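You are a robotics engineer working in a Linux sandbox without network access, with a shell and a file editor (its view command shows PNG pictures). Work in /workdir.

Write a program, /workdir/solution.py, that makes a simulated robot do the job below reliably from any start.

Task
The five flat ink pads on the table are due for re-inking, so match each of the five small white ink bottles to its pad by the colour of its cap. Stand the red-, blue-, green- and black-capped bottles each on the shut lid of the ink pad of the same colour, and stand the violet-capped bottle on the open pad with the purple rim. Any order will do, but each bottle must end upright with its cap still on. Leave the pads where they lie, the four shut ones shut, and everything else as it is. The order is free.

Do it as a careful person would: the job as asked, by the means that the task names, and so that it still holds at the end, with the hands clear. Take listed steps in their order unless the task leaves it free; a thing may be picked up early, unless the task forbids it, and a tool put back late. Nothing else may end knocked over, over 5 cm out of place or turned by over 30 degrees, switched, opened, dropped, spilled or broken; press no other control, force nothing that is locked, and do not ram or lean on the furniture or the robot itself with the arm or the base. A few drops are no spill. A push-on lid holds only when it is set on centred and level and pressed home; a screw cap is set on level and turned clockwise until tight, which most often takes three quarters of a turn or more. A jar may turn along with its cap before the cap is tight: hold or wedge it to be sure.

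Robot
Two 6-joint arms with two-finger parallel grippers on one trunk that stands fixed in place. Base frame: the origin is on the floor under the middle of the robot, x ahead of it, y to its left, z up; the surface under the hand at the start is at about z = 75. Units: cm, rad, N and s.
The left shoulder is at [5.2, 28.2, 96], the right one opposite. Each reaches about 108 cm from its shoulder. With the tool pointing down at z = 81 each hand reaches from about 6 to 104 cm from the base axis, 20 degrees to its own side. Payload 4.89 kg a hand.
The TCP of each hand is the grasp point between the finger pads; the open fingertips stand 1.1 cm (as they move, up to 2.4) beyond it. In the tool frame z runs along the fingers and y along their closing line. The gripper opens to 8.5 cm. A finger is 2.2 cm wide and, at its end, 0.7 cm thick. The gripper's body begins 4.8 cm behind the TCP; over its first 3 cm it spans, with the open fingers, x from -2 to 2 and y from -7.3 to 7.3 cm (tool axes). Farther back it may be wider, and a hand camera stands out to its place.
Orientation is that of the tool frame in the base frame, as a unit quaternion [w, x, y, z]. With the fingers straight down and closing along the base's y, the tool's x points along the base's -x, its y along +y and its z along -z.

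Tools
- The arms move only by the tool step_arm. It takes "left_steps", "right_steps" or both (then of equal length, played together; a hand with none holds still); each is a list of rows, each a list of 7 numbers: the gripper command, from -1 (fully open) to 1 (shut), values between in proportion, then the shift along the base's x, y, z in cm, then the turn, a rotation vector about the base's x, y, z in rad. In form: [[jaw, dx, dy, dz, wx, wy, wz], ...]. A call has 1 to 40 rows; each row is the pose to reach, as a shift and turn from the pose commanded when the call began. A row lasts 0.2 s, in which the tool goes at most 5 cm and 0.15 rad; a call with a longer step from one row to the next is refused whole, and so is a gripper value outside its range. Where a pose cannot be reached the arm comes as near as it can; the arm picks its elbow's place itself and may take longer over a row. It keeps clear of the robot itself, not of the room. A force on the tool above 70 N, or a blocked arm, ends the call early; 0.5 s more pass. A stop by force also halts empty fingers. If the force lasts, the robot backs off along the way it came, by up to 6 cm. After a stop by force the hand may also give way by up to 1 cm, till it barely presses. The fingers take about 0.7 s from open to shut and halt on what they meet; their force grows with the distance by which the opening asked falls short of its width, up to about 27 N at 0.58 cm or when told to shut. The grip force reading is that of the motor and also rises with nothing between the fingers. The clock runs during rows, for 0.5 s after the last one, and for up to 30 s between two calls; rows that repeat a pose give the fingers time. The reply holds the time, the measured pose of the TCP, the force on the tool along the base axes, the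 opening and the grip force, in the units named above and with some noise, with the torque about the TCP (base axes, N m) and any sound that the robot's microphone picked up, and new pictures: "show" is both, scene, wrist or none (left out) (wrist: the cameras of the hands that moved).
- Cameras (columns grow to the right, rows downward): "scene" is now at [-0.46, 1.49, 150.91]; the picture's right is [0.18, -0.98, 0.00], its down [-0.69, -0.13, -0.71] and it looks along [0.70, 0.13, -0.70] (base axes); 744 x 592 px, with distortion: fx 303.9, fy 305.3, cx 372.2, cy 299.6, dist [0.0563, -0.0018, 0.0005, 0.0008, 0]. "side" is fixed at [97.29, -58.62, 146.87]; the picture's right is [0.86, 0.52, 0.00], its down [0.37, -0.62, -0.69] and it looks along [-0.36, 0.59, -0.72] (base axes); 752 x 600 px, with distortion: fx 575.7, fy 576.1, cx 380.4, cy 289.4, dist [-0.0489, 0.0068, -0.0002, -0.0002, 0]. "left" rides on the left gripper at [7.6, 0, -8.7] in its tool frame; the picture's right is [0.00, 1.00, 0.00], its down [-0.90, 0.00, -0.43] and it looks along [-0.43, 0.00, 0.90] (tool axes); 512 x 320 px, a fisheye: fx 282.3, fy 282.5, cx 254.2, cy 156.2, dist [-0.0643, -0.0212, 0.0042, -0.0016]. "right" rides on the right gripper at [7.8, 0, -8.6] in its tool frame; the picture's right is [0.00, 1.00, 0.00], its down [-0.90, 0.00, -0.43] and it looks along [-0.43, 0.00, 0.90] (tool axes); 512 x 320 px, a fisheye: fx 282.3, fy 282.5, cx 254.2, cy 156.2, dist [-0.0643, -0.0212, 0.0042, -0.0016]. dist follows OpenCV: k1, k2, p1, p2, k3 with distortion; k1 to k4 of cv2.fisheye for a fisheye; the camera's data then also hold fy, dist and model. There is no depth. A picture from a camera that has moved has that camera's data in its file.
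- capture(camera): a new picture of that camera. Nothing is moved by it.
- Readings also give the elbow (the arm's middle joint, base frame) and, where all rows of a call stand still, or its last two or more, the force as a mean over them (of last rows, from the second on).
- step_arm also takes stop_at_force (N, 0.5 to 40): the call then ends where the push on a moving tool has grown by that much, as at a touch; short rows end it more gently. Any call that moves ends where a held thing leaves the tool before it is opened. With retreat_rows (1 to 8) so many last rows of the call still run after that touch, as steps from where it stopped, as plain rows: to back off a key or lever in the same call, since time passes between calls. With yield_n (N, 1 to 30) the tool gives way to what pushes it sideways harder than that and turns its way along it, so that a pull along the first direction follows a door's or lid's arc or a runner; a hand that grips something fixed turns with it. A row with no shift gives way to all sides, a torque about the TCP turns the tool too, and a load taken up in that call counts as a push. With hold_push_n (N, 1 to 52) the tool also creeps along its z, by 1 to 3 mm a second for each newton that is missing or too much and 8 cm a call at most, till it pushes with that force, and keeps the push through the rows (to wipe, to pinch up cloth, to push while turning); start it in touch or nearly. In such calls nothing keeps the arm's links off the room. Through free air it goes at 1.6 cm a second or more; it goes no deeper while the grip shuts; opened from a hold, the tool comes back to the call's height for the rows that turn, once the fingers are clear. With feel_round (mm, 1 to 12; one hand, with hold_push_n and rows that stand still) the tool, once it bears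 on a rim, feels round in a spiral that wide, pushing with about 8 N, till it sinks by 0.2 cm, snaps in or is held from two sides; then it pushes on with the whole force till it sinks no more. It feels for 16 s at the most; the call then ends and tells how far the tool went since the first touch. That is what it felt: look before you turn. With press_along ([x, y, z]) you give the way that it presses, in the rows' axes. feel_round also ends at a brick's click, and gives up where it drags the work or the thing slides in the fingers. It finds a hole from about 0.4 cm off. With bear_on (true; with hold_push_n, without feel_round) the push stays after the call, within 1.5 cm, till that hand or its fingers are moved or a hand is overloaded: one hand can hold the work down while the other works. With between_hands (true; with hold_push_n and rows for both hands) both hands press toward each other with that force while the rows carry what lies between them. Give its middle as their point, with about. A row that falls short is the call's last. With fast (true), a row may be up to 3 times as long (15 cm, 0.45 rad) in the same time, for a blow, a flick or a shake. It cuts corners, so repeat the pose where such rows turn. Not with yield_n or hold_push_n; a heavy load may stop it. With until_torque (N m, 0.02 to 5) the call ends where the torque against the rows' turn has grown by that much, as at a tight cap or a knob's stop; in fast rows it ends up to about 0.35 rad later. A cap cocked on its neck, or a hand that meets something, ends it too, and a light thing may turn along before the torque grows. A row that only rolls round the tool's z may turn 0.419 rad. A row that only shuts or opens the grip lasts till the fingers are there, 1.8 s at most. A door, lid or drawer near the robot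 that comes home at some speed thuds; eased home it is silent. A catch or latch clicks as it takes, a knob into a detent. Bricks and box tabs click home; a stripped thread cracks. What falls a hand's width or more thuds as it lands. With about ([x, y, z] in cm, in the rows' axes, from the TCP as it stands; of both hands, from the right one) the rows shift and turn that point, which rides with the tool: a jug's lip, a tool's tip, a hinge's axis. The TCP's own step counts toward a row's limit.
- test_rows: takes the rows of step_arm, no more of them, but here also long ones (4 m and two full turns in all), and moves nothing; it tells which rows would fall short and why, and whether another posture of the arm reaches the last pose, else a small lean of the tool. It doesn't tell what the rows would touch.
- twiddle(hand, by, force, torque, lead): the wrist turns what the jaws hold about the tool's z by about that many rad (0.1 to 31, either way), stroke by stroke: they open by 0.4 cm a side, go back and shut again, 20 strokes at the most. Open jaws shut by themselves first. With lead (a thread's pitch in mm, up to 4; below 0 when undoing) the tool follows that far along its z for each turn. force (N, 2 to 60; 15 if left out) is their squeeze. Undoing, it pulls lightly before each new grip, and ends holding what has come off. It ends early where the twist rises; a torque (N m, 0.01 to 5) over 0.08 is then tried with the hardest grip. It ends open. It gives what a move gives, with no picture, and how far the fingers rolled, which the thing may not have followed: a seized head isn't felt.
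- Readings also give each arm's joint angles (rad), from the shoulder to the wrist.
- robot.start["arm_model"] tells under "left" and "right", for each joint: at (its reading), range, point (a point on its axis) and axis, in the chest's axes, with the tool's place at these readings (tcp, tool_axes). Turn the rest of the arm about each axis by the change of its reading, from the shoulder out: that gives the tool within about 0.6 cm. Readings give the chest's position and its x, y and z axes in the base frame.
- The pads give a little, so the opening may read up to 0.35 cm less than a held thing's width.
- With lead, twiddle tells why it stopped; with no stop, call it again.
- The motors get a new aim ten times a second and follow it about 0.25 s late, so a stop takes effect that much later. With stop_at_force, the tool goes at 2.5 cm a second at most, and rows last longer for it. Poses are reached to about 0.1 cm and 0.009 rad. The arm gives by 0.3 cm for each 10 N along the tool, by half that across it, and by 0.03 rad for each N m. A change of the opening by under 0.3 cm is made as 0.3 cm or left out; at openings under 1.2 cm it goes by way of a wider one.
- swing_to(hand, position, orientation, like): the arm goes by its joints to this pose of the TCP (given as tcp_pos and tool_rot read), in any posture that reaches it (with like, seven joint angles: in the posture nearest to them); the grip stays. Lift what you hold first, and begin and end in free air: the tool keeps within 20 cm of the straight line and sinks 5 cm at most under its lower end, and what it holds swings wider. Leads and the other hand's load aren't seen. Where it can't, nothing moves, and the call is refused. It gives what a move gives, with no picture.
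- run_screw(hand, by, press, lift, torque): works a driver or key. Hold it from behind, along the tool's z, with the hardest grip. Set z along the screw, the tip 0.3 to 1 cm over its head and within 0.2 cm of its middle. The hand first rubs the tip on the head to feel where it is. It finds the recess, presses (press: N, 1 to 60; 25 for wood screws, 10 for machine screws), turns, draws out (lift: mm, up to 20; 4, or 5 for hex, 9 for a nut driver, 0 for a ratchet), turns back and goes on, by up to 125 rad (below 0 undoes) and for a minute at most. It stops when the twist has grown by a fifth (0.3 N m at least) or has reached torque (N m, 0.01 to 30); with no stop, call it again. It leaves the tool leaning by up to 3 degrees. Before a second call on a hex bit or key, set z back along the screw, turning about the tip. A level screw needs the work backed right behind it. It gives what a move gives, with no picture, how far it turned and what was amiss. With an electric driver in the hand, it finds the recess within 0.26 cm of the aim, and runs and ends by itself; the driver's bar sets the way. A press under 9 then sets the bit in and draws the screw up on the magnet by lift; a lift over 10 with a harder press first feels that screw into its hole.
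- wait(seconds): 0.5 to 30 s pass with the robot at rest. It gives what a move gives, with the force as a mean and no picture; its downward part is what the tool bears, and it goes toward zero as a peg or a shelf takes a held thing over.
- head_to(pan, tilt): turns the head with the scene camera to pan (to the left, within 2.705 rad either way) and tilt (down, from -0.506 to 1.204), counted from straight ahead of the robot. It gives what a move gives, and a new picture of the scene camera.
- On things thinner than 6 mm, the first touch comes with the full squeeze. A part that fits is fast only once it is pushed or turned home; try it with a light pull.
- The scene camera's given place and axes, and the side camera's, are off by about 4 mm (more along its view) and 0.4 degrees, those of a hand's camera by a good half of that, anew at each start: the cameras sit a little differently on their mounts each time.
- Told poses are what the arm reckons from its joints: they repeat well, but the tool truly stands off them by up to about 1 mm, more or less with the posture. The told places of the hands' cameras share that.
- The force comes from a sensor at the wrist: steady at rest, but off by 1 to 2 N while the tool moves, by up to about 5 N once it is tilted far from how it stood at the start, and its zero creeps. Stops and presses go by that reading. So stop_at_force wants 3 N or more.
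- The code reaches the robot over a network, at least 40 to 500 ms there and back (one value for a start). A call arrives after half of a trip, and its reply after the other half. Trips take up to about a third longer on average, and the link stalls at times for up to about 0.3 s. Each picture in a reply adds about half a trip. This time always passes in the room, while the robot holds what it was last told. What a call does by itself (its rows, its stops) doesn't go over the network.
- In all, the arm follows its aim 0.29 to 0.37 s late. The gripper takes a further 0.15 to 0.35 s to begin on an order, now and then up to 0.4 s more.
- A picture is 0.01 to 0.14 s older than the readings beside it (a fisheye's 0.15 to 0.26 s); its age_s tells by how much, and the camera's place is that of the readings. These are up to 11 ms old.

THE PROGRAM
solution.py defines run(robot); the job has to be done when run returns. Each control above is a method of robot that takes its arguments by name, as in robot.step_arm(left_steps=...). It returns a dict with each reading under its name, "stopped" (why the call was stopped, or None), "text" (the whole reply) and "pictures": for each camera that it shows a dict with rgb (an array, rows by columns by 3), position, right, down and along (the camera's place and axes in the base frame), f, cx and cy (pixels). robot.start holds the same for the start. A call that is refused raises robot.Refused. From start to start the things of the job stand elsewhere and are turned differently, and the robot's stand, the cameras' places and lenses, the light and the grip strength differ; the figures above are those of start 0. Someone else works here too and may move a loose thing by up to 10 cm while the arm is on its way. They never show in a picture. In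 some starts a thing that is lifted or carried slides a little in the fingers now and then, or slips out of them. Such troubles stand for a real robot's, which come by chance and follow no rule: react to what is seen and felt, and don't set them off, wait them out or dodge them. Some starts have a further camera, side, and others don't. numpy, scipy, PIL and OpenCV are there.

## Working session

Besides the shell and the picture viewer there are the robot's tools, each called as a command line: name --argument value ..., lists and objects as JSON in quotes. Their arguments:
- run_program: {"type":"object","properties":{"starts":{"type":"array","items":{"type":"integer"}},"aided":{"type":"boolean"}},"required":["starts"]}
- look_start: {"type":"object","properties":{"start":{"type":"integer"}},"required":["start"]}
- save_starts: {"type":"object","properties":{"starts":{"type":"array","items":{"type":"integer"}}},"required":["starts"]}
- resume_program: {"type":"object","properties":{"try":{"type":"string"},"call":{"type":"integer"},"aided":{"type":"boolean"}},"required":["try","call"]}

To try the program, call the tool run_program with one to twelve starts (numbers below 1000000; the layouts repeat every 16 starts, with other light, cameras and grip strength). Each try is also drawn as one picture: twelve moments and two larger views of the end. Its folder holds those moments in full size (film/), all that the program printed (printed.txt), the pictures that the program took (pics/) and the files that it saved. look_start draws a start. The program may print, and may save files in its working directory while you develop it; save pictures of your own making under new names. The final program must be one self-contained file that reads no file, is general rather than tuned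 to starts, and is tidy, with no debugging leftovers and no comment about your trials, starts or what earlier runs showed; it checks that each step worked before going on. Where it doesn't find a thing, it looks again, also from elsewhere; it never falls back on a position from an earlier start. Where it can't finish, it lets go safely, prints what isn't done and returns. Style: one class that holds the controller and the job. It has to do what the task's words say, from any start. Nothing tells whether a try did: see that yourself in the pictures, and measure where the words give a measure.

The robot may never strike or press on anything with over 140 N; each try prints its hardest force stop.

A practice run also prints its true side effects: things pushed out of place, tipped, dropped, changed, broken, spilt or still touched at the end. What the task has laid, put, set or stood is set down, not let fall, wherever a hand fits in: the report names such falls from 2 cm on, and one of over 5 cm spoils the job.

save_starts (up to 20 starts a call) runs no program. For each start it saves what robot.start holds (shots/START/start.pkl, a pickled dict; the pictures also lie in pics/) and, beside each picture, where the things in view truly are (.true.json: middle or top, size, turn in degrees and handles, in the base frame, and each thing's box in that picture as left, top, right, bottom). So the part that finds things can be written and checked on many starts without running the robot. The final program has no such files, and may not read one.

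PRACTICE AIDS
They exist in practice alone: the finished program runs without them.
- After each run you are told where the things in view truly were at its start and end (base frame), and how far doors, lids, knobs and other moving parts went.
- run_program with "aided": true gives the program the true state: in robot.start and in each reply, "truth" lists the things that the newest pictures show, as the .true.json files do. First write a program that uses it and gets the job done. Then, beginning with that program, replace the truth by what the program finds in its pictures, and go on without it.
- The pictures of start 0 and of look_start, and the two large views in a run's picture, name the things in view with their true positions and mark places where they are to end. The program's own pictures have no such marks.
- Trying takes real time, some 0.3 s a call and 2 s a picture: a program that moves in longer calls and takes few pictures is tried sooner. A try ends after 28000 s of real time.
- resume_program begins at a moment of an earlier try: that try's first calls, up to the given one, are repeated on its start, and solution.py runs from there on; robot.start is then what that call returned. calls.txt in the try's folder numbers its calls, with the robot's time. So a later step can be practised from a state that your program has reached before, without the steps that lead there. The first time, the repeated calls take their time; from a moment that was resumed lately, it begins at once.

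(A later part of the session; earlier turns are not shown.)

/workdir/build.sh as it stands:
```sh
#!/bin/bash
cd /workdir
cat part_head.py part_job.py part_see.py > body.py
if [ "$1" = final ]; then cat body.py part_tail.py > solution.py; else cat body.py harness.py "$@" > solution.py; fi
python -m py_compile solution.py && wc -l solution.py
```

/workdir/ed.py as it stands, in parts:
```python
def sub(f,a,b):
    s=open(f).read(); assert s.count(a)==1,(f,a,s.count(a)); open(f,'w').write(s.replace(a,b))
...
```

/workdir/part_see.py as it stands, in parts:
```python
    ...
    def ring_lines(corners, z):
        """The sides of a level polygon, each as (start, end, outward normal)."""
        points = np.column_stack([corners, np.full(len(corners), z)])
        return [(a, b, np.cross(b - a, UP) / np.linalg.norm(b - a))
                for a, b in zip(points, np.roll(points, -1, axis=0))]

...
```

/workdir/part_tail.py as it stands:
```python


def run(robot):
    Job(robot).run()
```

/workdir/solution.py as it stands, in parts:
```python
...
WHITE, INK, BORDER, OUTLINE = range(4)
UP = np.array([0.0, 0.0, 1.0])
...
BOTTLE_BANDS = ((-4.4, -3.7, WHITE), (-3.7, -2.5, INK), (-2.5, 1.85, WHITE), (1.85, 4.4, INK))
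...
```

```bash
cd /workdir && cat part_see.py
```

```text
    # ------------------------------------------------------------------ shapes

    @staticmethod
    def shape(patches, lines):
        """Surface patches and pieces of edges, each in an order that mixes the parts.

        A patch is (place, normal, area, paint).  A line is (start, end, normal, normal): the
        normals of the two faces that meet there, or one and zero for a border of paint that
        has the paler side on its left.
        """
        pieces = []
        for start, end, one, other in np.array(lines):
            count = max(1, round(np.linalg.norm(end - start) / 0.8))
            step = (end - start) / count
            pieces += [[start + (k + 0.5) * step, step, one, other] for k in range(count)]
        mix = np.random.default_rng(0).permutation
        patches, pieces = mix(np.array(patches, np.float32)), mix(np.array(pieces, np.float32))
        paint = patches[:, 7].astype(int)
        return SimpleNamespace(points=patches[:, :3], normals=patches[:, 3:6], area=patches[:, 6],
                               paint=paint, edges=pieces,
                               cues=[INK, OUTLINE] + ([WHITE, BORDER] if WHITE in paint else []))

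    @staticmethod
    def ring_lines(corners, z):
        """The sides of a level polygon, each as (start, end, outward normal)."""
        points = np.column_stack([corners, np.full(len(corners), z)])
        return [(a, b, np.cross(b - a, UP) / np.linalg.norm(b - a))
                for a, b in zip(points, np.roll(points, -1, axis=0))]

    @classmethod
    def prism_lines(cls, corners, half):
        top, bottom = cls.ring_lines(corners, half), cls.ring_lines(corners, -half)
        return ([(*side, UP) for side in top] + [(*side, -UP) for side in bottom]
                + [(bottom[k][0], top[k][0], top[k][2], top[k - 1][2]) for k in range(len(top))])

    @staticmethod
    def rectangle(left, right, low, high):
        return np.array([(left, low), (right, low), (right, high), (left, high)])

    @staticmethod
    def circle(count):
        angles = 2 * np.pi * np.arange(count) / count
        return np.column_stack([np.cos(angles), np.sin(angles)])

    @classmethod
    def bottle_shape(cls):
        corners = BOTTLE_RADIUS * cls.circle(12)
        patches, lines = [], cls.prism_lines(corners, BOTTLE_HALF)
        for low, high, paint in BOTTLE_BANDS:
            radius = CAP_RADIUS if high == BOTTLE_HALF else BOTTLE_RADIUS
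            rings = round((high - low) / 0.4)
            step = (high - low) / rings
            for ring, (x, y) in product(range(rings), cls.circle(20)):
                patches.append([radius * x, radius * y, low + (ring + 0.5) * step, x, y, 0,
                                step * 2 * np.pi * radius / 20, paint])
            for a, b, out in cls.ring_lines(corners, low) if low > -3 else ():
                lines.append((a, b, out, 0 * UP) if paint == WHITE else (b, a, out, 0 * UP))
        for (end, radius, paint), k in product(((1, CAP_RADIUS, INK), (-1, BOTTLE_RADIUS, WHITE)), range(60)):
            r, angle = radius * np.sqrt((k + 0.5) / 60), 2.39996 * k
            patches.append([r * np.cos(angle), r * np.sin(angle), end * BOTTLE_HALF, 0, 0, end,
                            np.pi * radius ** 2 / 60, paint])
        return cls.shape(patches, lines)

    @classmethod
    def pad_shape(cls, half, labelled):
        lines = cls.prism_lines(cls.rectangle(-half[0], half[0], -half[1], half[1]), half[2])
        if labelled:
            lines += [(a, b, UP, 0 * UP) for a, b, _ in cls.ring_lines(cls.rectangle(*LABEL), half[2])]
        patches, step = [], 0.4
        for x, y in product(*(np.arange(step / 2 - h, h, step) for h in half[:2])):
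            white = labelled and LABEL[0] < x < LABEL[1] and LABEL[2] < y < LABEL[3]
            lettered = labelled and -3.8 < x < 1.1 and -2.4 < y < 2.2
            if not lettered:
                patches.append([x, y, half[2], 0, 0, 1, step ** 2, WHITE if white else INK])
        return cls.shape(patches, lines)

    @staticmethod
    def half_size(colour):
        return np.array(OPEN_PAD if colour == "violet" else SHUT_PAD)

    @staticmethod
    def frames(poses):
        """The axes (as columns) of things at these poses."""
        poses = np.asarray(poses)
        (cy, ct), (sy, st) = (np.moveaxis(f(poses[..., 3:5]), -1, 0) for f in (np.cos, np.sin))
        return np.stack([cy * ct, -sy, cy * st, sy * ct, cy, sy * st, -st, 0 * st, ct],
                        -1).reshape(*poses.shape[:-1], 3, 3)

    def pad_distance(self, colour, xy):
        """How far these places lie outside a pad's outline (below zero: inside)."""
        pad = self.pads[colour]
        over = np.abs((xy - pad[:2]) @ self.frames(pad)[:2, :2]) - self.half_size(colour)[:2]
        return np.linalg.norm(np.maximum(over, 0), axis=-1) + np.minimum(over.max(-1), 0)

    def ground(self, xy):
        """The height of what a bottle would rest on at these places."""
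        height = np.full(np.shape(xy)[:-1], TABLE)
        for colour in self.pads:
            top = TABLE + 2 * self.half_size(colour)[2]
            height = np.where(self.pad_distance(colour, xy) < 0, top, height)
        return height

    def rested(self, pose):
        """A bottle's pose with the height and the tilt that the table and the pads give it."""
        if pose[4] == 0:
            return np.array([*pose[:2], self.ground(pose[:2]) + BOTTLE_HALF, 0, 0])
        along, slopes = np.linspace(-1, 1, 21) * (BOTTLE_HALF - 0.6), np.linspace(-0.4, 0.4, 33)
        floor = self.ground(pose[:2] + along[:, None] * [np.cos(pose[3]), np.sin(pose[3])])
        heights = (floor - slopes[:, None] * along).max(1)
        return np.array([*pose[:2], heights.min() + BOTTLE_RADIUS, pose[3],
                         np.pi / 2 - np.arctan(slopes[heights.argmin()])])

    # ------------------------------------------------------------------ pictures

    @staticmethod
    def ramp(value, zero, one):
        return np.clip((value - zero) / (one - zero), 0, 1)

    @staticmethod
    def project(view, local):
        """Column and row of points that are given in a fisheye camera's axes."""
        x, y, z = np.moveaxis(local, -1, 0)
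        r = np.sqrt(x * x + y * y) + 1e-6
        angle = np.minimum(np.arctan2(r, z), 1.3)
        square = angle * angle
        k1, k2, k3, k4 = view.dist
        scale = angle * (1 + square * (k1 + square * (k2 + square * (k3 + square * k4)))) / r
        return view.cx + view.fx * x * scale, view.cy + view.fy * y * scale

    def pixel(self, view, local):
        """The same as indices into the flattened picture."""
        (u, v), (height, width) = self.project(view, local), view.hidden.shape
        return np.clip(v + 0.5, 0, height - 1).astype(int) * width + np.clip(u + 0.5, 0, width - 1).astype(int)

    def blot(self, view, mask, points):
        """Fill the outline of a convex body in a picture-sized mask."""
        local = (points - view.place) @ view.axes.T
        if local[:, 2].min() > 0.5:
            outline = np.column_stack(self.project(view, local)).round().astype(np.int32)
            cv2.fillConvexPoly(mask, cv2.convexHull(outline), 1)

    def bottle_hull(self, pose, radius=1.7):
        local = [[*xy, z] for xy in radius * self.circle(12) for z in (-BOTTLE_HALF, BOTTLE_HALF + 0.2)]
        return pose[:3] + local @ self.frames(pose).T

    def make_view(self, picture, tcp, tool, opening):
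        """A hand camera's picture, with maps from 0 to 1 of how much each pixel is of a paint."""
        rgb = cv2.GaussianBlur(picture["rgb"].astype(np.float32), (0, 0), 0.8)
        palest = rgb.min(2)
        white = np.median(rgb[palest >= np.percentile(palest, 98.5)], axis=0)
        rgb = rgb / (np.clip(white.mean(), 150, 215) * np.clip(white / white.mean(), 0.93, 1.07)) + 0.03
        redness, blueness = np.log(rgb[..., 0] / rgb[..., 1]), np.log(rgb[..., 2] / rgb[..., 1])
        light = np.log(rgb.mean(2))
        chroma, hue = np.hypot(redness, blueness), np.degrees(np.arctan2(blueness, redness))

        def hued(centre, width, pale, full):
            off = np.abs((hue - centre + 180) % 360 - 180)
            return self.ramp(off, width + 6, width - 6) * self.ramp(chroma, pale, full)

        maps = {colour: hued(centre, 20, 0.25, 0.5) for colour, centre in HUES.items()}
        maps["felt"] = hued(72, 28, 0.1, 0.25)
        maps["black"] = (self.ramp(light, -0.5, -0.8) * self.ramp(redness - blueness, 0.34, 0.16)
                         * self.ramp(chroma, 0.35, 0.2))
        maps["white"] = self.ramp(light, -1.5, -1.1) * self.ramp(chroma, 0.42, 0.25)
        view = SimpleNamespace(
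            place=np.array(picture["position"], np.float32),
            axes=np.array([picture[k] for k in ("right", "down", "along")], np.float32),
            fx=picture["f"], fy=picture["fy"], cx=picture["cx"], cy=picture["cy"],
            dist=[float(k) for k in picture["dist"]], maps=maps,
            tones=np.dstack([light, redness, blueness]).reshape(-1, 3),
            hidden=np.ones(light.shape, np.uint8))
        cv2.circle(view.hidden, (round(view.cx), round(view.cy)), round(0.95 * view.fx), 0, -1)
        view.hidden[[0, -1]] = view.hidden[:, [0, -1]] = 1
        for box in self.finger_boxes(opening):
            self.blot(view, view.hidden, tcp + box @ tool.T)
        if self.hold:
            held = tcp + self.hold.hull @ tool.T
            self.blot(view, view.hidden, np.vstack([held, held - BOTTLE_HALF * UP]))
        return view

    def evidence(self, view, kind, colour):
        """What a picture has to say about one thing, less what other bottles hide."""
        hidden = view.hidden.copy()
        own = self.bottles.get(colour) if kind == "bottle" else None
        for other, pose in self.bottles.items():
            if own is None or np.linalg.norm(pose[:3] - view.place) < np.linalg.norm(own[:3] - view.place):
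                self.blot(view, hidden, self.bottle_hull(pose))
        ink = "felt" if (kind, colour) == ("pad", "violet") else colour
        return SimpleNamespace(view=view, shape=self.shapes[kind, colour], seen=1.0 - hidden.ravel(),
                               paints=np.stack([view.maps["white"].ravel(), view.maps[ink].ravel()]))

    def tally(self, proof, poses, count=None, reach=0.35):
        """How well a picture bears out each of these poses of a thing.

        For white paint, ink, paint borders and outline: the amount that faces the camera, the
        amount of it that is in view, and the amount that matches.  Edges are compared across
        `reach` to both sides, and `count` limits the number of samples.
        """
        view, shape = proof.view, proof.shape
        poses = np.asarray(poses, np.float32)
        frames = self.frames(poses)
        eyes = np.einsum("pi,pij->pj", view.place - poses[:, :3], frames)
        frames = view.axes @ frames

        def towards(points, normals):
            return eyes @ normals.T - (points * normals).sum(1)

        def turned(index, vectors):
            return np.einsum("nij,nj->ni", frames[index], vectors)

        facing = towards(shape.points[:count], shape.normals[:count])
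        pose, patch = np.nonzero(facing > 0)
        local = turned(pose, shape.points[patch] - eyes[pose])
        pixel, paint = self.pixel(view, local), shape.paint[patch]
        area = shape.area[patch] * facing[pose, patch] / np.linalg.norm(local, axis=1)
        samples = [(4 * pose + paint, area, proof.seen[pixel], proof.paints[paint, pixel])]

        points, steps, one, other = shape.edges[:count and 2 * count].transpose(1, 0, 2)
        facing = towards(points, one)
        pose, edge = np.nonzero((facing > 0) != (towards(points, other) > 0))
        local, border = turned(pose, points[edge] - eyes[pose]), ~other.any(1)[edge]
        distance = np.linalg.norm(local, axis=1)
        across = np.cross(turned(pose, steps[edge]), local)
        length = np.linalg.norm(across, axis=1) + 1e-6
        left, right = (self.pixel(view, local + across * (side / length)[:, None]) for side in (reach, -reach))
        contrast = view.tones[left] - view.tones[right]
        contrast = np.where(border, contrast[:, 0], np.linalg.norm(contrast, axis=1))
        length *= np.where(border, facing[pose, edge] / distance, 1) / distance
        samples.append((4 * pose + 3 - border, length, proof.seen[left] * proof.seen[right],
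                        self.ramp(contrast, 0.12, 0.4)))

        slot, weight, seen, match = map(np.concatenate, zip(*samples))
        return np.array([np.bincount(slot, w, 4 * len(poses)).reshape(-1, 4)
                         for w in (weight, weight * seen, weight * seen * match)])

    @staticmethod
    def blend(shape, match, amount):
        """One figure from a shape's cues; a cue of which little shows counts as a fair match."""
        return ((match + 0.3) / (amount + 0.4))[..., shape.cues].prod(-1) ** (1 / len(shape.cues))

    def score(self, proof, poses, count=None, reach=0.35):
        """One figure for each pose; what isn't in view counts as a middling match."""
        whole, seen, match = self.tally(proof, poses, count, reach)
        return self.blend(proof.shape, match + 0.6 * (whole - seen), whole)

    def judge(self, proof, pose):
        """How well a pose matches, how much of it is in view, and how coarsely it is seen."""
        whole, seen, match = self.tally(proof, [pose])[:, 0]
        share, sight = seen[:BORDER].sum() / (whole[:BORDER].sum() + 1e-6), proof.view.place - pose[:3]
        end_on = WHITE in proof.shape.cues and seen[WHITE] < 1.5 and np.linalg.norm(sight) > 15
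        blur = sight @ sight / (max(sight[2], 1.0) * share) if share > 0.2 and not end_on else np.inf
        return SimpleNamespace(pose=pose, seen=share, blur=blur,
                               match=self.blend(proof.shape, match, seen) - LYING_HANDICAP * (pose[4] != 0))

    def refine(self, proof, start, turn):
        """Climb to the best pose nearby, at the same height and tilt: with long steps, and without."""
        moves = np.array(list(product((0, -0.6, 0.6), (0, -0.6, 0.6), (0,),
                                      (0, -0.12, 0.12) if turn else (0,), (0,))))
        tops = []
        for scales in ((1.0, 0.5, 0.25, 0.12), (0.4, 0.12)):
            pose = start
            for scale in scales:
                for _ in range(5):
                    best = self.score(proof, pose + scale * moves, reach=max(0.35, 0.6 * scale)).argmax()
                    if best == 0:
                        break
                    pose = pose + scale * moves[best]
            tops.append(pose)
        return tops[self.score(proof, tops).argmax()]

    def settle(self, proof, kind, pose):
        """The best fit near a pose: resting on what is under it and, if lying, either way round."""
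        lying, tops = pose[4] != 0, []
        for _ in range(1 + lying):
            pose = self.refine(proof, pose, lying or kind == "pad")
            if kind == "bottle" and not np.allclose(self.rested(pose)[[2, 4]], pose[[2, 4]], atol=0.05):
                pose = self.refine(proof, self.rested(pose), lying)
            tops.append(pose)
            pose = np.array([*pose[:3], pose[3] + np.pi, np.pi - pose[4]])
        return self.judge(proof, tops[self.score(proof, tops).argmax()])

    def search(self, proof, kind, colour):
        """Fits of a thing at the most promising places of the whole picture."""
        view = proof.view
        grid = np.stack(np.meshgrid(*(np.arange(*span, 1.0) for span in AREA)), -1).reshape(-1, 2)
        cue = proof.paints[INK] * proof.seen
        if colour == "black":
            light = view.tones[:, 0].reshape(view.hidden.shape)
            cue = cue * (cv2.dilate(light, np.ones((9, 9), np.uint8)) - light > 0.6).ravel()
        cue = cv2.blur(cue.reshape(view.hidden.shape), (3, 3)) > 0.5
        gap = cv2.distanceTransform((~cue).astype(np.uint8), cv2.DIST_L2, 3).ravel()
        if kind == "pad":
            yaws = np.arange(16 if colour == "violet" else 32) * np.pi / 16
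            families = [(TABLE + self.half_size(colour)[2], 0, yaws)]
        else:
            floor = self.ground(grid)
            families = [(floor + BOTTLE_HALF, 0, [0]),
                        (floor + BOTTLE_RADIUS, np.pi / 2, np.arange(20) * np.pi / 10)]
        fits = []
        for height, tilt, yaws in families:
            places = np.column_stack([grid, np.broadcast_to(height, len(grid))])
            local = (places - view.place) @ view.axes.T
            pixel, distance = self.pixel(view, local), np.linalg.norm(local, axis=1)
            near = (distance < 70) & (view.hidden.ravel()[pixel] == 0) & (gap[pixel] < 3.0 * view.fx / distance)
            poses = np.vstack([np.hstack([places[near], np.tile([yaw, tilt], (near.sum(), 1))])
                               for yaw in yaws])
            for count, keep in ((24, 3000), (100, 300), (None, 300)):
                if len(poses):
                    poses = poses[np.argsort(-self.score(proof, poses, count, 0.6))[:keep]]
            for _ in range(3):
                if len(poses):
                    fits.append(self.settle(proof, kind, poses[0]))
                    poses = poses[np.linalg.norm(poses[:, :2] - poses[0, :2], axis=1) > 3]
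        return fits

    # ------------------------------------------------------------------ keeping track

    def observe(self, hand, picture):
        """Bring what is known of all things up to date with a new picture."""
        pose = self.where(hand)
        view = self.make_view(picture, pose[:3], self.tool(hand, pose), self.readings[hand + "_grip_width"])
        for thing in THINGS:
            if not self.hold or thing != ("bottle", self.hold.colour):
                self.track(view, thing)

    def track(self, view, thing):
        """Confirm a thing where it was, or else put it in doubt and search the picture for it."""
        kind, colour = thing
        proof, old, fits = self.evidence(view, kind, colour), self.poses[kind].get(colour), []
        if old is not None and self.judge(proof, old).blur < MAX_BLUR:
            fit, blur = self.settle(proof, kind, old), self.sure.get(thing, MAX_BLUR)
            drift = np.linalg.norm(fit.pose[:2] - old[:2])
            coarse = min(fit.blur, MAX_BLUR)
            benefit = 0.06 + 0.001 * coarse if thing in self.sure else 0.0
            if fit.match > CONFIRM[kind] - benefit and drift < 0.6 + 0.01 * (coarse + blur):
                if fit.match > CONFIRM[kind] and fit.blur < 1.3 * blur:
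                    self.adopt(thing, fit)
                return
            self.sure.pop(thing, None)
            fits.append(fit)
        if thing not in self.sure:
            fits = [fit for fit in fits + self.search(proof, kind, colour)
                    if fit.match > DISCOVER[kind] - self.leniency and fit.seen > 0.7 and fit.blur < MAX_BLUR]
            if fits:
                self.adopt(thing, max(fits, key=lambda fit: fit.match))

    def adopt(self, thing, fit):
        kind, colour = thing
        self.poses[kind][colour], self.sure[thing] = fit.pose, fit.blur
        self.landmarks.setdefault(thing, fit.pose[:2])

    def lookouts(self, thing):
        """Places for a hand from which to look: round a thing's last place, then all over."""
        last = self.poses[thing[0]].get(thing[1])
        places = [] if last is None else [last[:2] + offset for offset in ((-6, 12), (-6, -12), (-14, 0))]
        places = [(*xy, height) for xy, height in zip(places, (23, 23, 31))]
        if last is not None and last[1] > 0:
            places[:2] = places[1::-1]
        places += [(x, y, height) for x, height in ((64, 35), (50, 30), (82, 30)) for y in (18, -18)]
        places += [(x, y, 27) for x in (52, 70) for y in (36, 0, -36)]
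        return [np.array([x, np.clip(y, -38, 44), TABLE + height, TURN, LEAN]) for x, y, height in places]

    def find(self, thing, looks=None):
        """Look from one place after another till there is no doubt where a thing is."""
        for count, pose in enumerate(self.lookouts(thing)[:looks]):
            if thing in self.sure:
                break
            self.leniency = 0.03 * self.ramp(count, 2, 12)
            hand = min(SIDES, key=lambda h: self.stretch(h, pose) - 16 * (h == self.hand))
            self.travel(hand, self.drawn_in(hand, pose), look=True)
        self.leniency = 0.0
        return thing in self.sure
```

```bash
cd /workdir && cat harness.py sc_drop.py sc_move.py ed.py rep.py; ls; ls tries 2>/dev/null | tail -5
```

```text
# ---- dev harness
import pickle, time, builtins, traceback
_f = open('out.txt', 'w')
def note(*a): builtins.print(*a, file=_f, flush=True)
def print(*a): note('>>', *a); builtins.print(*a)
np.set_printoptions(precision=2, suppress=True, linewidth=200)
class Dev(Job):
    def __init__(s, robot):
        super().__init__(robot); s.log = []
    def command(s, rows, **o):
        try: super().command(rows, **o)
        finally:
            r = s.readings
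            note('  cmd t%.1f' % r['time_s'], s.hand, len(rows), s.where(s.hand), 'w', r[s.hand+'_grip_width'], 'f', r[s.hand+'_grip_force'], o.get('stop_at_force', ''), (r['stopped'] or '')[26:50], 'HEARD' if 'heard' in r['text'] else '')
    def observe(s, hand, pic):
        q = {k: v for k, v in pic.items() if k != 'rgb'}; q['png'] = cv2.imencode('.png', pic['rgb'])[1]
        e = dict(hand=hand, pic=q, readings={k: v for k, v in s.readings.items() if k not in ('pictures', 'arm_model')}, hold=s.hold, before=(dict(s.pads), dict(s.bottles), dict(s.sure)), caller=[f.name for f in traceback.extract_stack()[-6:-2]])
        t = time.process_time(); super().observe(hand, pic); t = time.process_time() - t
        e['after'] = (dict(s.pads), dict(s.bottles), dict(s.sure)); s.log.append(e)
        b, a = e['before'], e['after']; out = []
        for k, c in THINGS:
            i = int(k == 'bottle')
            if (k, c) in b[2] and (k, c) not in a[2]: out.append(f'DOUBT {k} {c}')
            elif (k, c) in a[2] and c not in b[i]: out.append(f'new {k[0]}.{c} {a[i][c][[0,1,4]]}')
            elif (k, c) in a[2] and np.linalg.norm(a[i][c][:2] - b[i][c][:2]) > 1.5: out.append(f'MOVED {k} {c} {b[i][c]}->{a[i][c]}')
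        note(' pic', len(s.log) - 1, e['caller'][-1], '%.1fs' % t, len(s.sure), '; '.join(out))
    def choose(s, *a, **k):
        t = time.process_time(); g, p = super().choose(*a, **k)
        note(' plan %.1fs' % (time.process_time() - t), g.colour, g.hand, g.pose, 'open', g.opening, 'shallow' * g.shallow, '->', p.spot, 'turn %.2f lean %.2f' % (p.turn, p.lean), 'standing' if p.standing else 'LYING', 'cost %.1f %.1f' % (g.cost, p.cost))
        return g, p
    def reaches(s, g, p):
        r = super().reaches(g, p)
        if not r: note('  UNREACHED', g.hand, g.pose, s.put_pose(g, p), '%.1f %.1f' % (s.stretch(g.hand, g.pose), s.stretch(g.hand, s.put_pose(g, p))))
        return r
def run(robot):
    j = globals().get('Scenario', Dev)(robot)
    try: j.run()
    finally:
        note('time', j.readings['time_s']); pickle.dump(j.log, open('log.pkl', 'wb'))
class Scenario(Dev):
    """Lets bottles go in mid-air, as a slip would."""
    N = 3
    def __init__(s, robot):
        super().__init__(robot)
        s.rng = np.random.default_rng(int(abs(np.asarray(robot.start['pictures']['scene']['rgb']).astype(int).sum())) + SEED)
        s.drops = set(s.rng.choice(COLOURS, s.N, replace=False))
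    def carry(s, put):
        c = s.hold.colour
        if c not in s.drops: return super().carry(put)
        s.drops.remove(c); s.lift(put.height)
        a, g = s.where(s.hand), s.put_pose(s.hold, put)
        P = s.steps(s.hand, s.route(a, g), 1.0); p = P[int(s.rng.uniform(0.3, 1.0) * len(P))].copy()
        p[:2] += s.rng.normal(0, 1.0, 2); p[4] += s.rng.choice([-0.55, 0.5]); p[2] -= 1
        s.move([p], 2.5); s.hold = None; s.grip(FULL_OPENING); note('>> DROP', c, p)
        s.bottles[c] = s.rested(np.array([*s.where(s.hand)[:3], 0, 0]))
        raise RuntimeError(f'the {c} bottle was dropped')
SEED = 0
class Scenario(Dev):
    """Makes beliefs stale, as if a thing had been moved."""
    def __init__(s, robot):
        super().__init__(robot)
        s.rng = np.random.default_rng(int(abs(np.asarray(robot.start['pictures']['scene']['rgb']).astype(int).sum())))
        s.hooks = dict(zip(COLOURS, s.rng.permutation(['hover', 'pick', 'carry', 'carry', 'lower'])))
    def off(s, kind, c, hook):
        if s.hooks.get(c) != hook: return None
        del s.hooks[c]
        for _ in range(100):
            a, r = s.rng.uniform(0, 7), s.rng.uniform(2.5, 10); d = np.array([r * np.cos(a), r * np.sin(a), 0, 0, 0])
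            p = s.poses[kind][c] + d
            if (all(np.linalg.norm(p[:2] - b[:2]) > 8 for o, b in s.bottles.items() if o != c) and p[0] < 97
                    and all(s.pad_distance(o, p[:2]) > (3 if kind == 'bottle' else 5) for o in s.pads if kind == 'bottle' or o != c)): break
        s.poses[kind][c] = p; note('>> STALE', hook, kind, c, d[:2]); return d
    def line_up(s, c, aside):
        s.off('bottle', c, 'hover'); g, p = super().line_up(c, aside)
        d = s.off('bottle', c, 'pick')
        if d is not None: g.pose = g.pose + d
        return g, p
    def carry(s, put):
        s.off('pad', s.hold.colour, 'carry'); return super().carry(put)
    def lower(s, put):
        if s.off('pad', s.hold.colour, 'lower') is not None:
            g = s.put_pose(s.hold, put); g[2] = s.where(s.hand)[2]; s.move([g], 2.5)
        return super().lower(put)
def sub(f,a,b):
    s=open(f).read(); assert s.count(a)==1,(f,a,s.count(a)); open(f,'w').write(s.replace(a,b))
def meth(f,name,new):
    import re
    s=open(f).read(); m=re.search(r'(    @\w+\n)?    def %s\(.*?(?=\n    (@|def |# ---)|\Z)'%name,s,re.S); assert m,name
    open(f,'w').write(s[:m.start()]+(new.strip('\n')+'\n' if new else '')+s[m.end()+(0 if new else 1):])
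import sys,glob,pickle,numpy as np,re
from scipy.optimize import linear_sum_assignment as lsa
for run in sorted(glob.glob(f'/workdir/runs/{sys.argv[1]}_*'),key=lambda r:int(r.split('start')[1])):
    T=open(run+'/out.txt').read().split('\n'); L=pickle.load(open(run+'/log.pkl','rb'))
    print('==',run.split('/')[-1],T[-2],len(L),'pics; widths',' '.join(sorted(set(re.findall(r' w ([23]\.\d)',' '.join(T))))))
    for l in T:
        if re.search('>>|DOUBT|MOVED|UNREACHED|LYING',l) and 'All five' not in l: print('    ',l[:170])
__pycache__
aided.py
body.py
build.sh
data.py
dump.py
ed.py
exp1.py
geo.py
harness.py
lib.py
mk_see.py
mont.py
part_head.py
part_job.py
part_job_v1.py
part_see.py
part_see_v1.py
part_tail.py
pics
r10.pkl
r12.pkl
rep.py
rows.pkl
runs
sc_drop.py
sc_move.py
shots
show.py
solution.py
start0
stats.py
t1.py
t10.py
t11.py
t12.py
t13.py
t14.py
t2.py
t3.py
t4.py
t5.py
t6.py
t7.py
t8.py
t9.py
tmpl.py
v
zoom.py
```

```bash
cd /workdir && python - <<'E'
from ed import *
sub('part_see.py','''            for a, b, out in cls.ring_lines(corners, low) if low > -3 else ():
                lines.append((a, b, out, 0 * UP) if paint == WHITE else (b, a, out, 0 * UP))
''','''        for low, _, paint in BOTTLE_BANDS[2:]:  # the white strip at the foot is too thin to give a border
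            for a, b, out in cls.ring_lines(corners, low):
                lines.append((a, b, out, 0 * UP) if paint == WHITE else (b, a, out, 0 * UP))
''')
E
./build.sh final; awk 'length>118{print FILENAME": "FNR": "length}' solution.py; python -m pyflakes solution.py 2>&1 | head; ls runs | tail -12; ls runs/011_start40; cat runs/011_start40/printed.txt
```

```text
964 solution.py
python3.13: No module named pyflakes
009_start30
009_start31
010_start30
010_start32
010_start33
010_start34
010_start35
010_start36
011_start37
011_start38
011_start39
011_start40
calls.txt
film
film.png
log.pkl
out.txt
pics
printed.txt
solution.py
Setback: the fingers didn't get round the violet bottle
All five bottles stand on their pads.
```

```bash
cd /workdir && grep -n -B6 -A14 "STALE lower" runs/011_start40/out.txt | cut -c1-200
```

```text
50-  cmd t92.0 right 2 [ 54.9  -22.35  79.44   0.7    0.5 ] w 2.91 f 38.1   
51-  cmd t93.4 right 4 [ 54.81 -22.38  85.94   0.7    0.5 ] w 2.91 f 37.6   
52-  cmd t96.6 right 12 [66.66  0.22 85.93  0.69  0.5 ] w 2.91 f 37.9   
53- pic 15 carry 0.1s 9 
54-  cmd t98.4 right 5 [68.32  8.67 85.98  0.71  0.5 ] w 2.91 f 38.2   
55- pic 16 carry 0.1s 9 
56:>> STALE lower pad blue [-2.57  1.83]
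57-  cmd t99.8 right 3 [65.9  10.58 85.97  0.7   0.5 ] w 2.91 f 37.4   
58-  cmd t104.9 right 26 [65.89 10.54 81.04  0.7   0.5 ] w 2.91 f 38.1 3 and): the force on the t 
59- pic 17 lower 0.1s 9 
60-  cmd t106.9 right 2 [65.89 10.54 81.04  0.7   0.5 ] w 5.21 f 0.1   
61-  cmd t109.0 right 7 [64.51  1.8  88.78  0.7   0.51] w 5.21 f 0.1   
62- pic 18 deliver 0.5s 10 MOVED pad blue [65.91 11.01 75.85  3.3   0.  ]->[68.52  9.14 75.85  3.3   0.  ]
63- plan 0.0s blue right [65.81 10.84 81.1   0.7   0.5 ] open 8.5  -> None turn 0.70 lean 0.50 standing cost 0.3 0.3
64-  cmd t111.5 right 4 [64.53  2.12 88.85  0.7   0.51] w 8.49 f 0.0   
65- pic 19 travel 0.1s 10 
66- plan 0.0s blue right [65.81 10.77 81.1   0.7   0.5 ] open 8.5  -> None turn 0.70 lean 0.50 standing cost 0.3 0.3
67-  cmd t117.8 right 14 [65.8  10.8  80.99  0.7   0.49] w 8.53 f 0.1 5  
68- pic 20 pick 0.1s 10 
69-  cmd t119.8 right 2 [65.8  10.79 81.01  0.7   0.49] w 2.91 f 37.9   
70-  cmd t121.3 right 3 [65.78 10.81 86.06  0.7   0.49] w 2.91 f 37.9   
```

```bash
cd /workdir && ./build.sh && grep -c Scenario solution.py
```

```text
1001 solution.py
1
```

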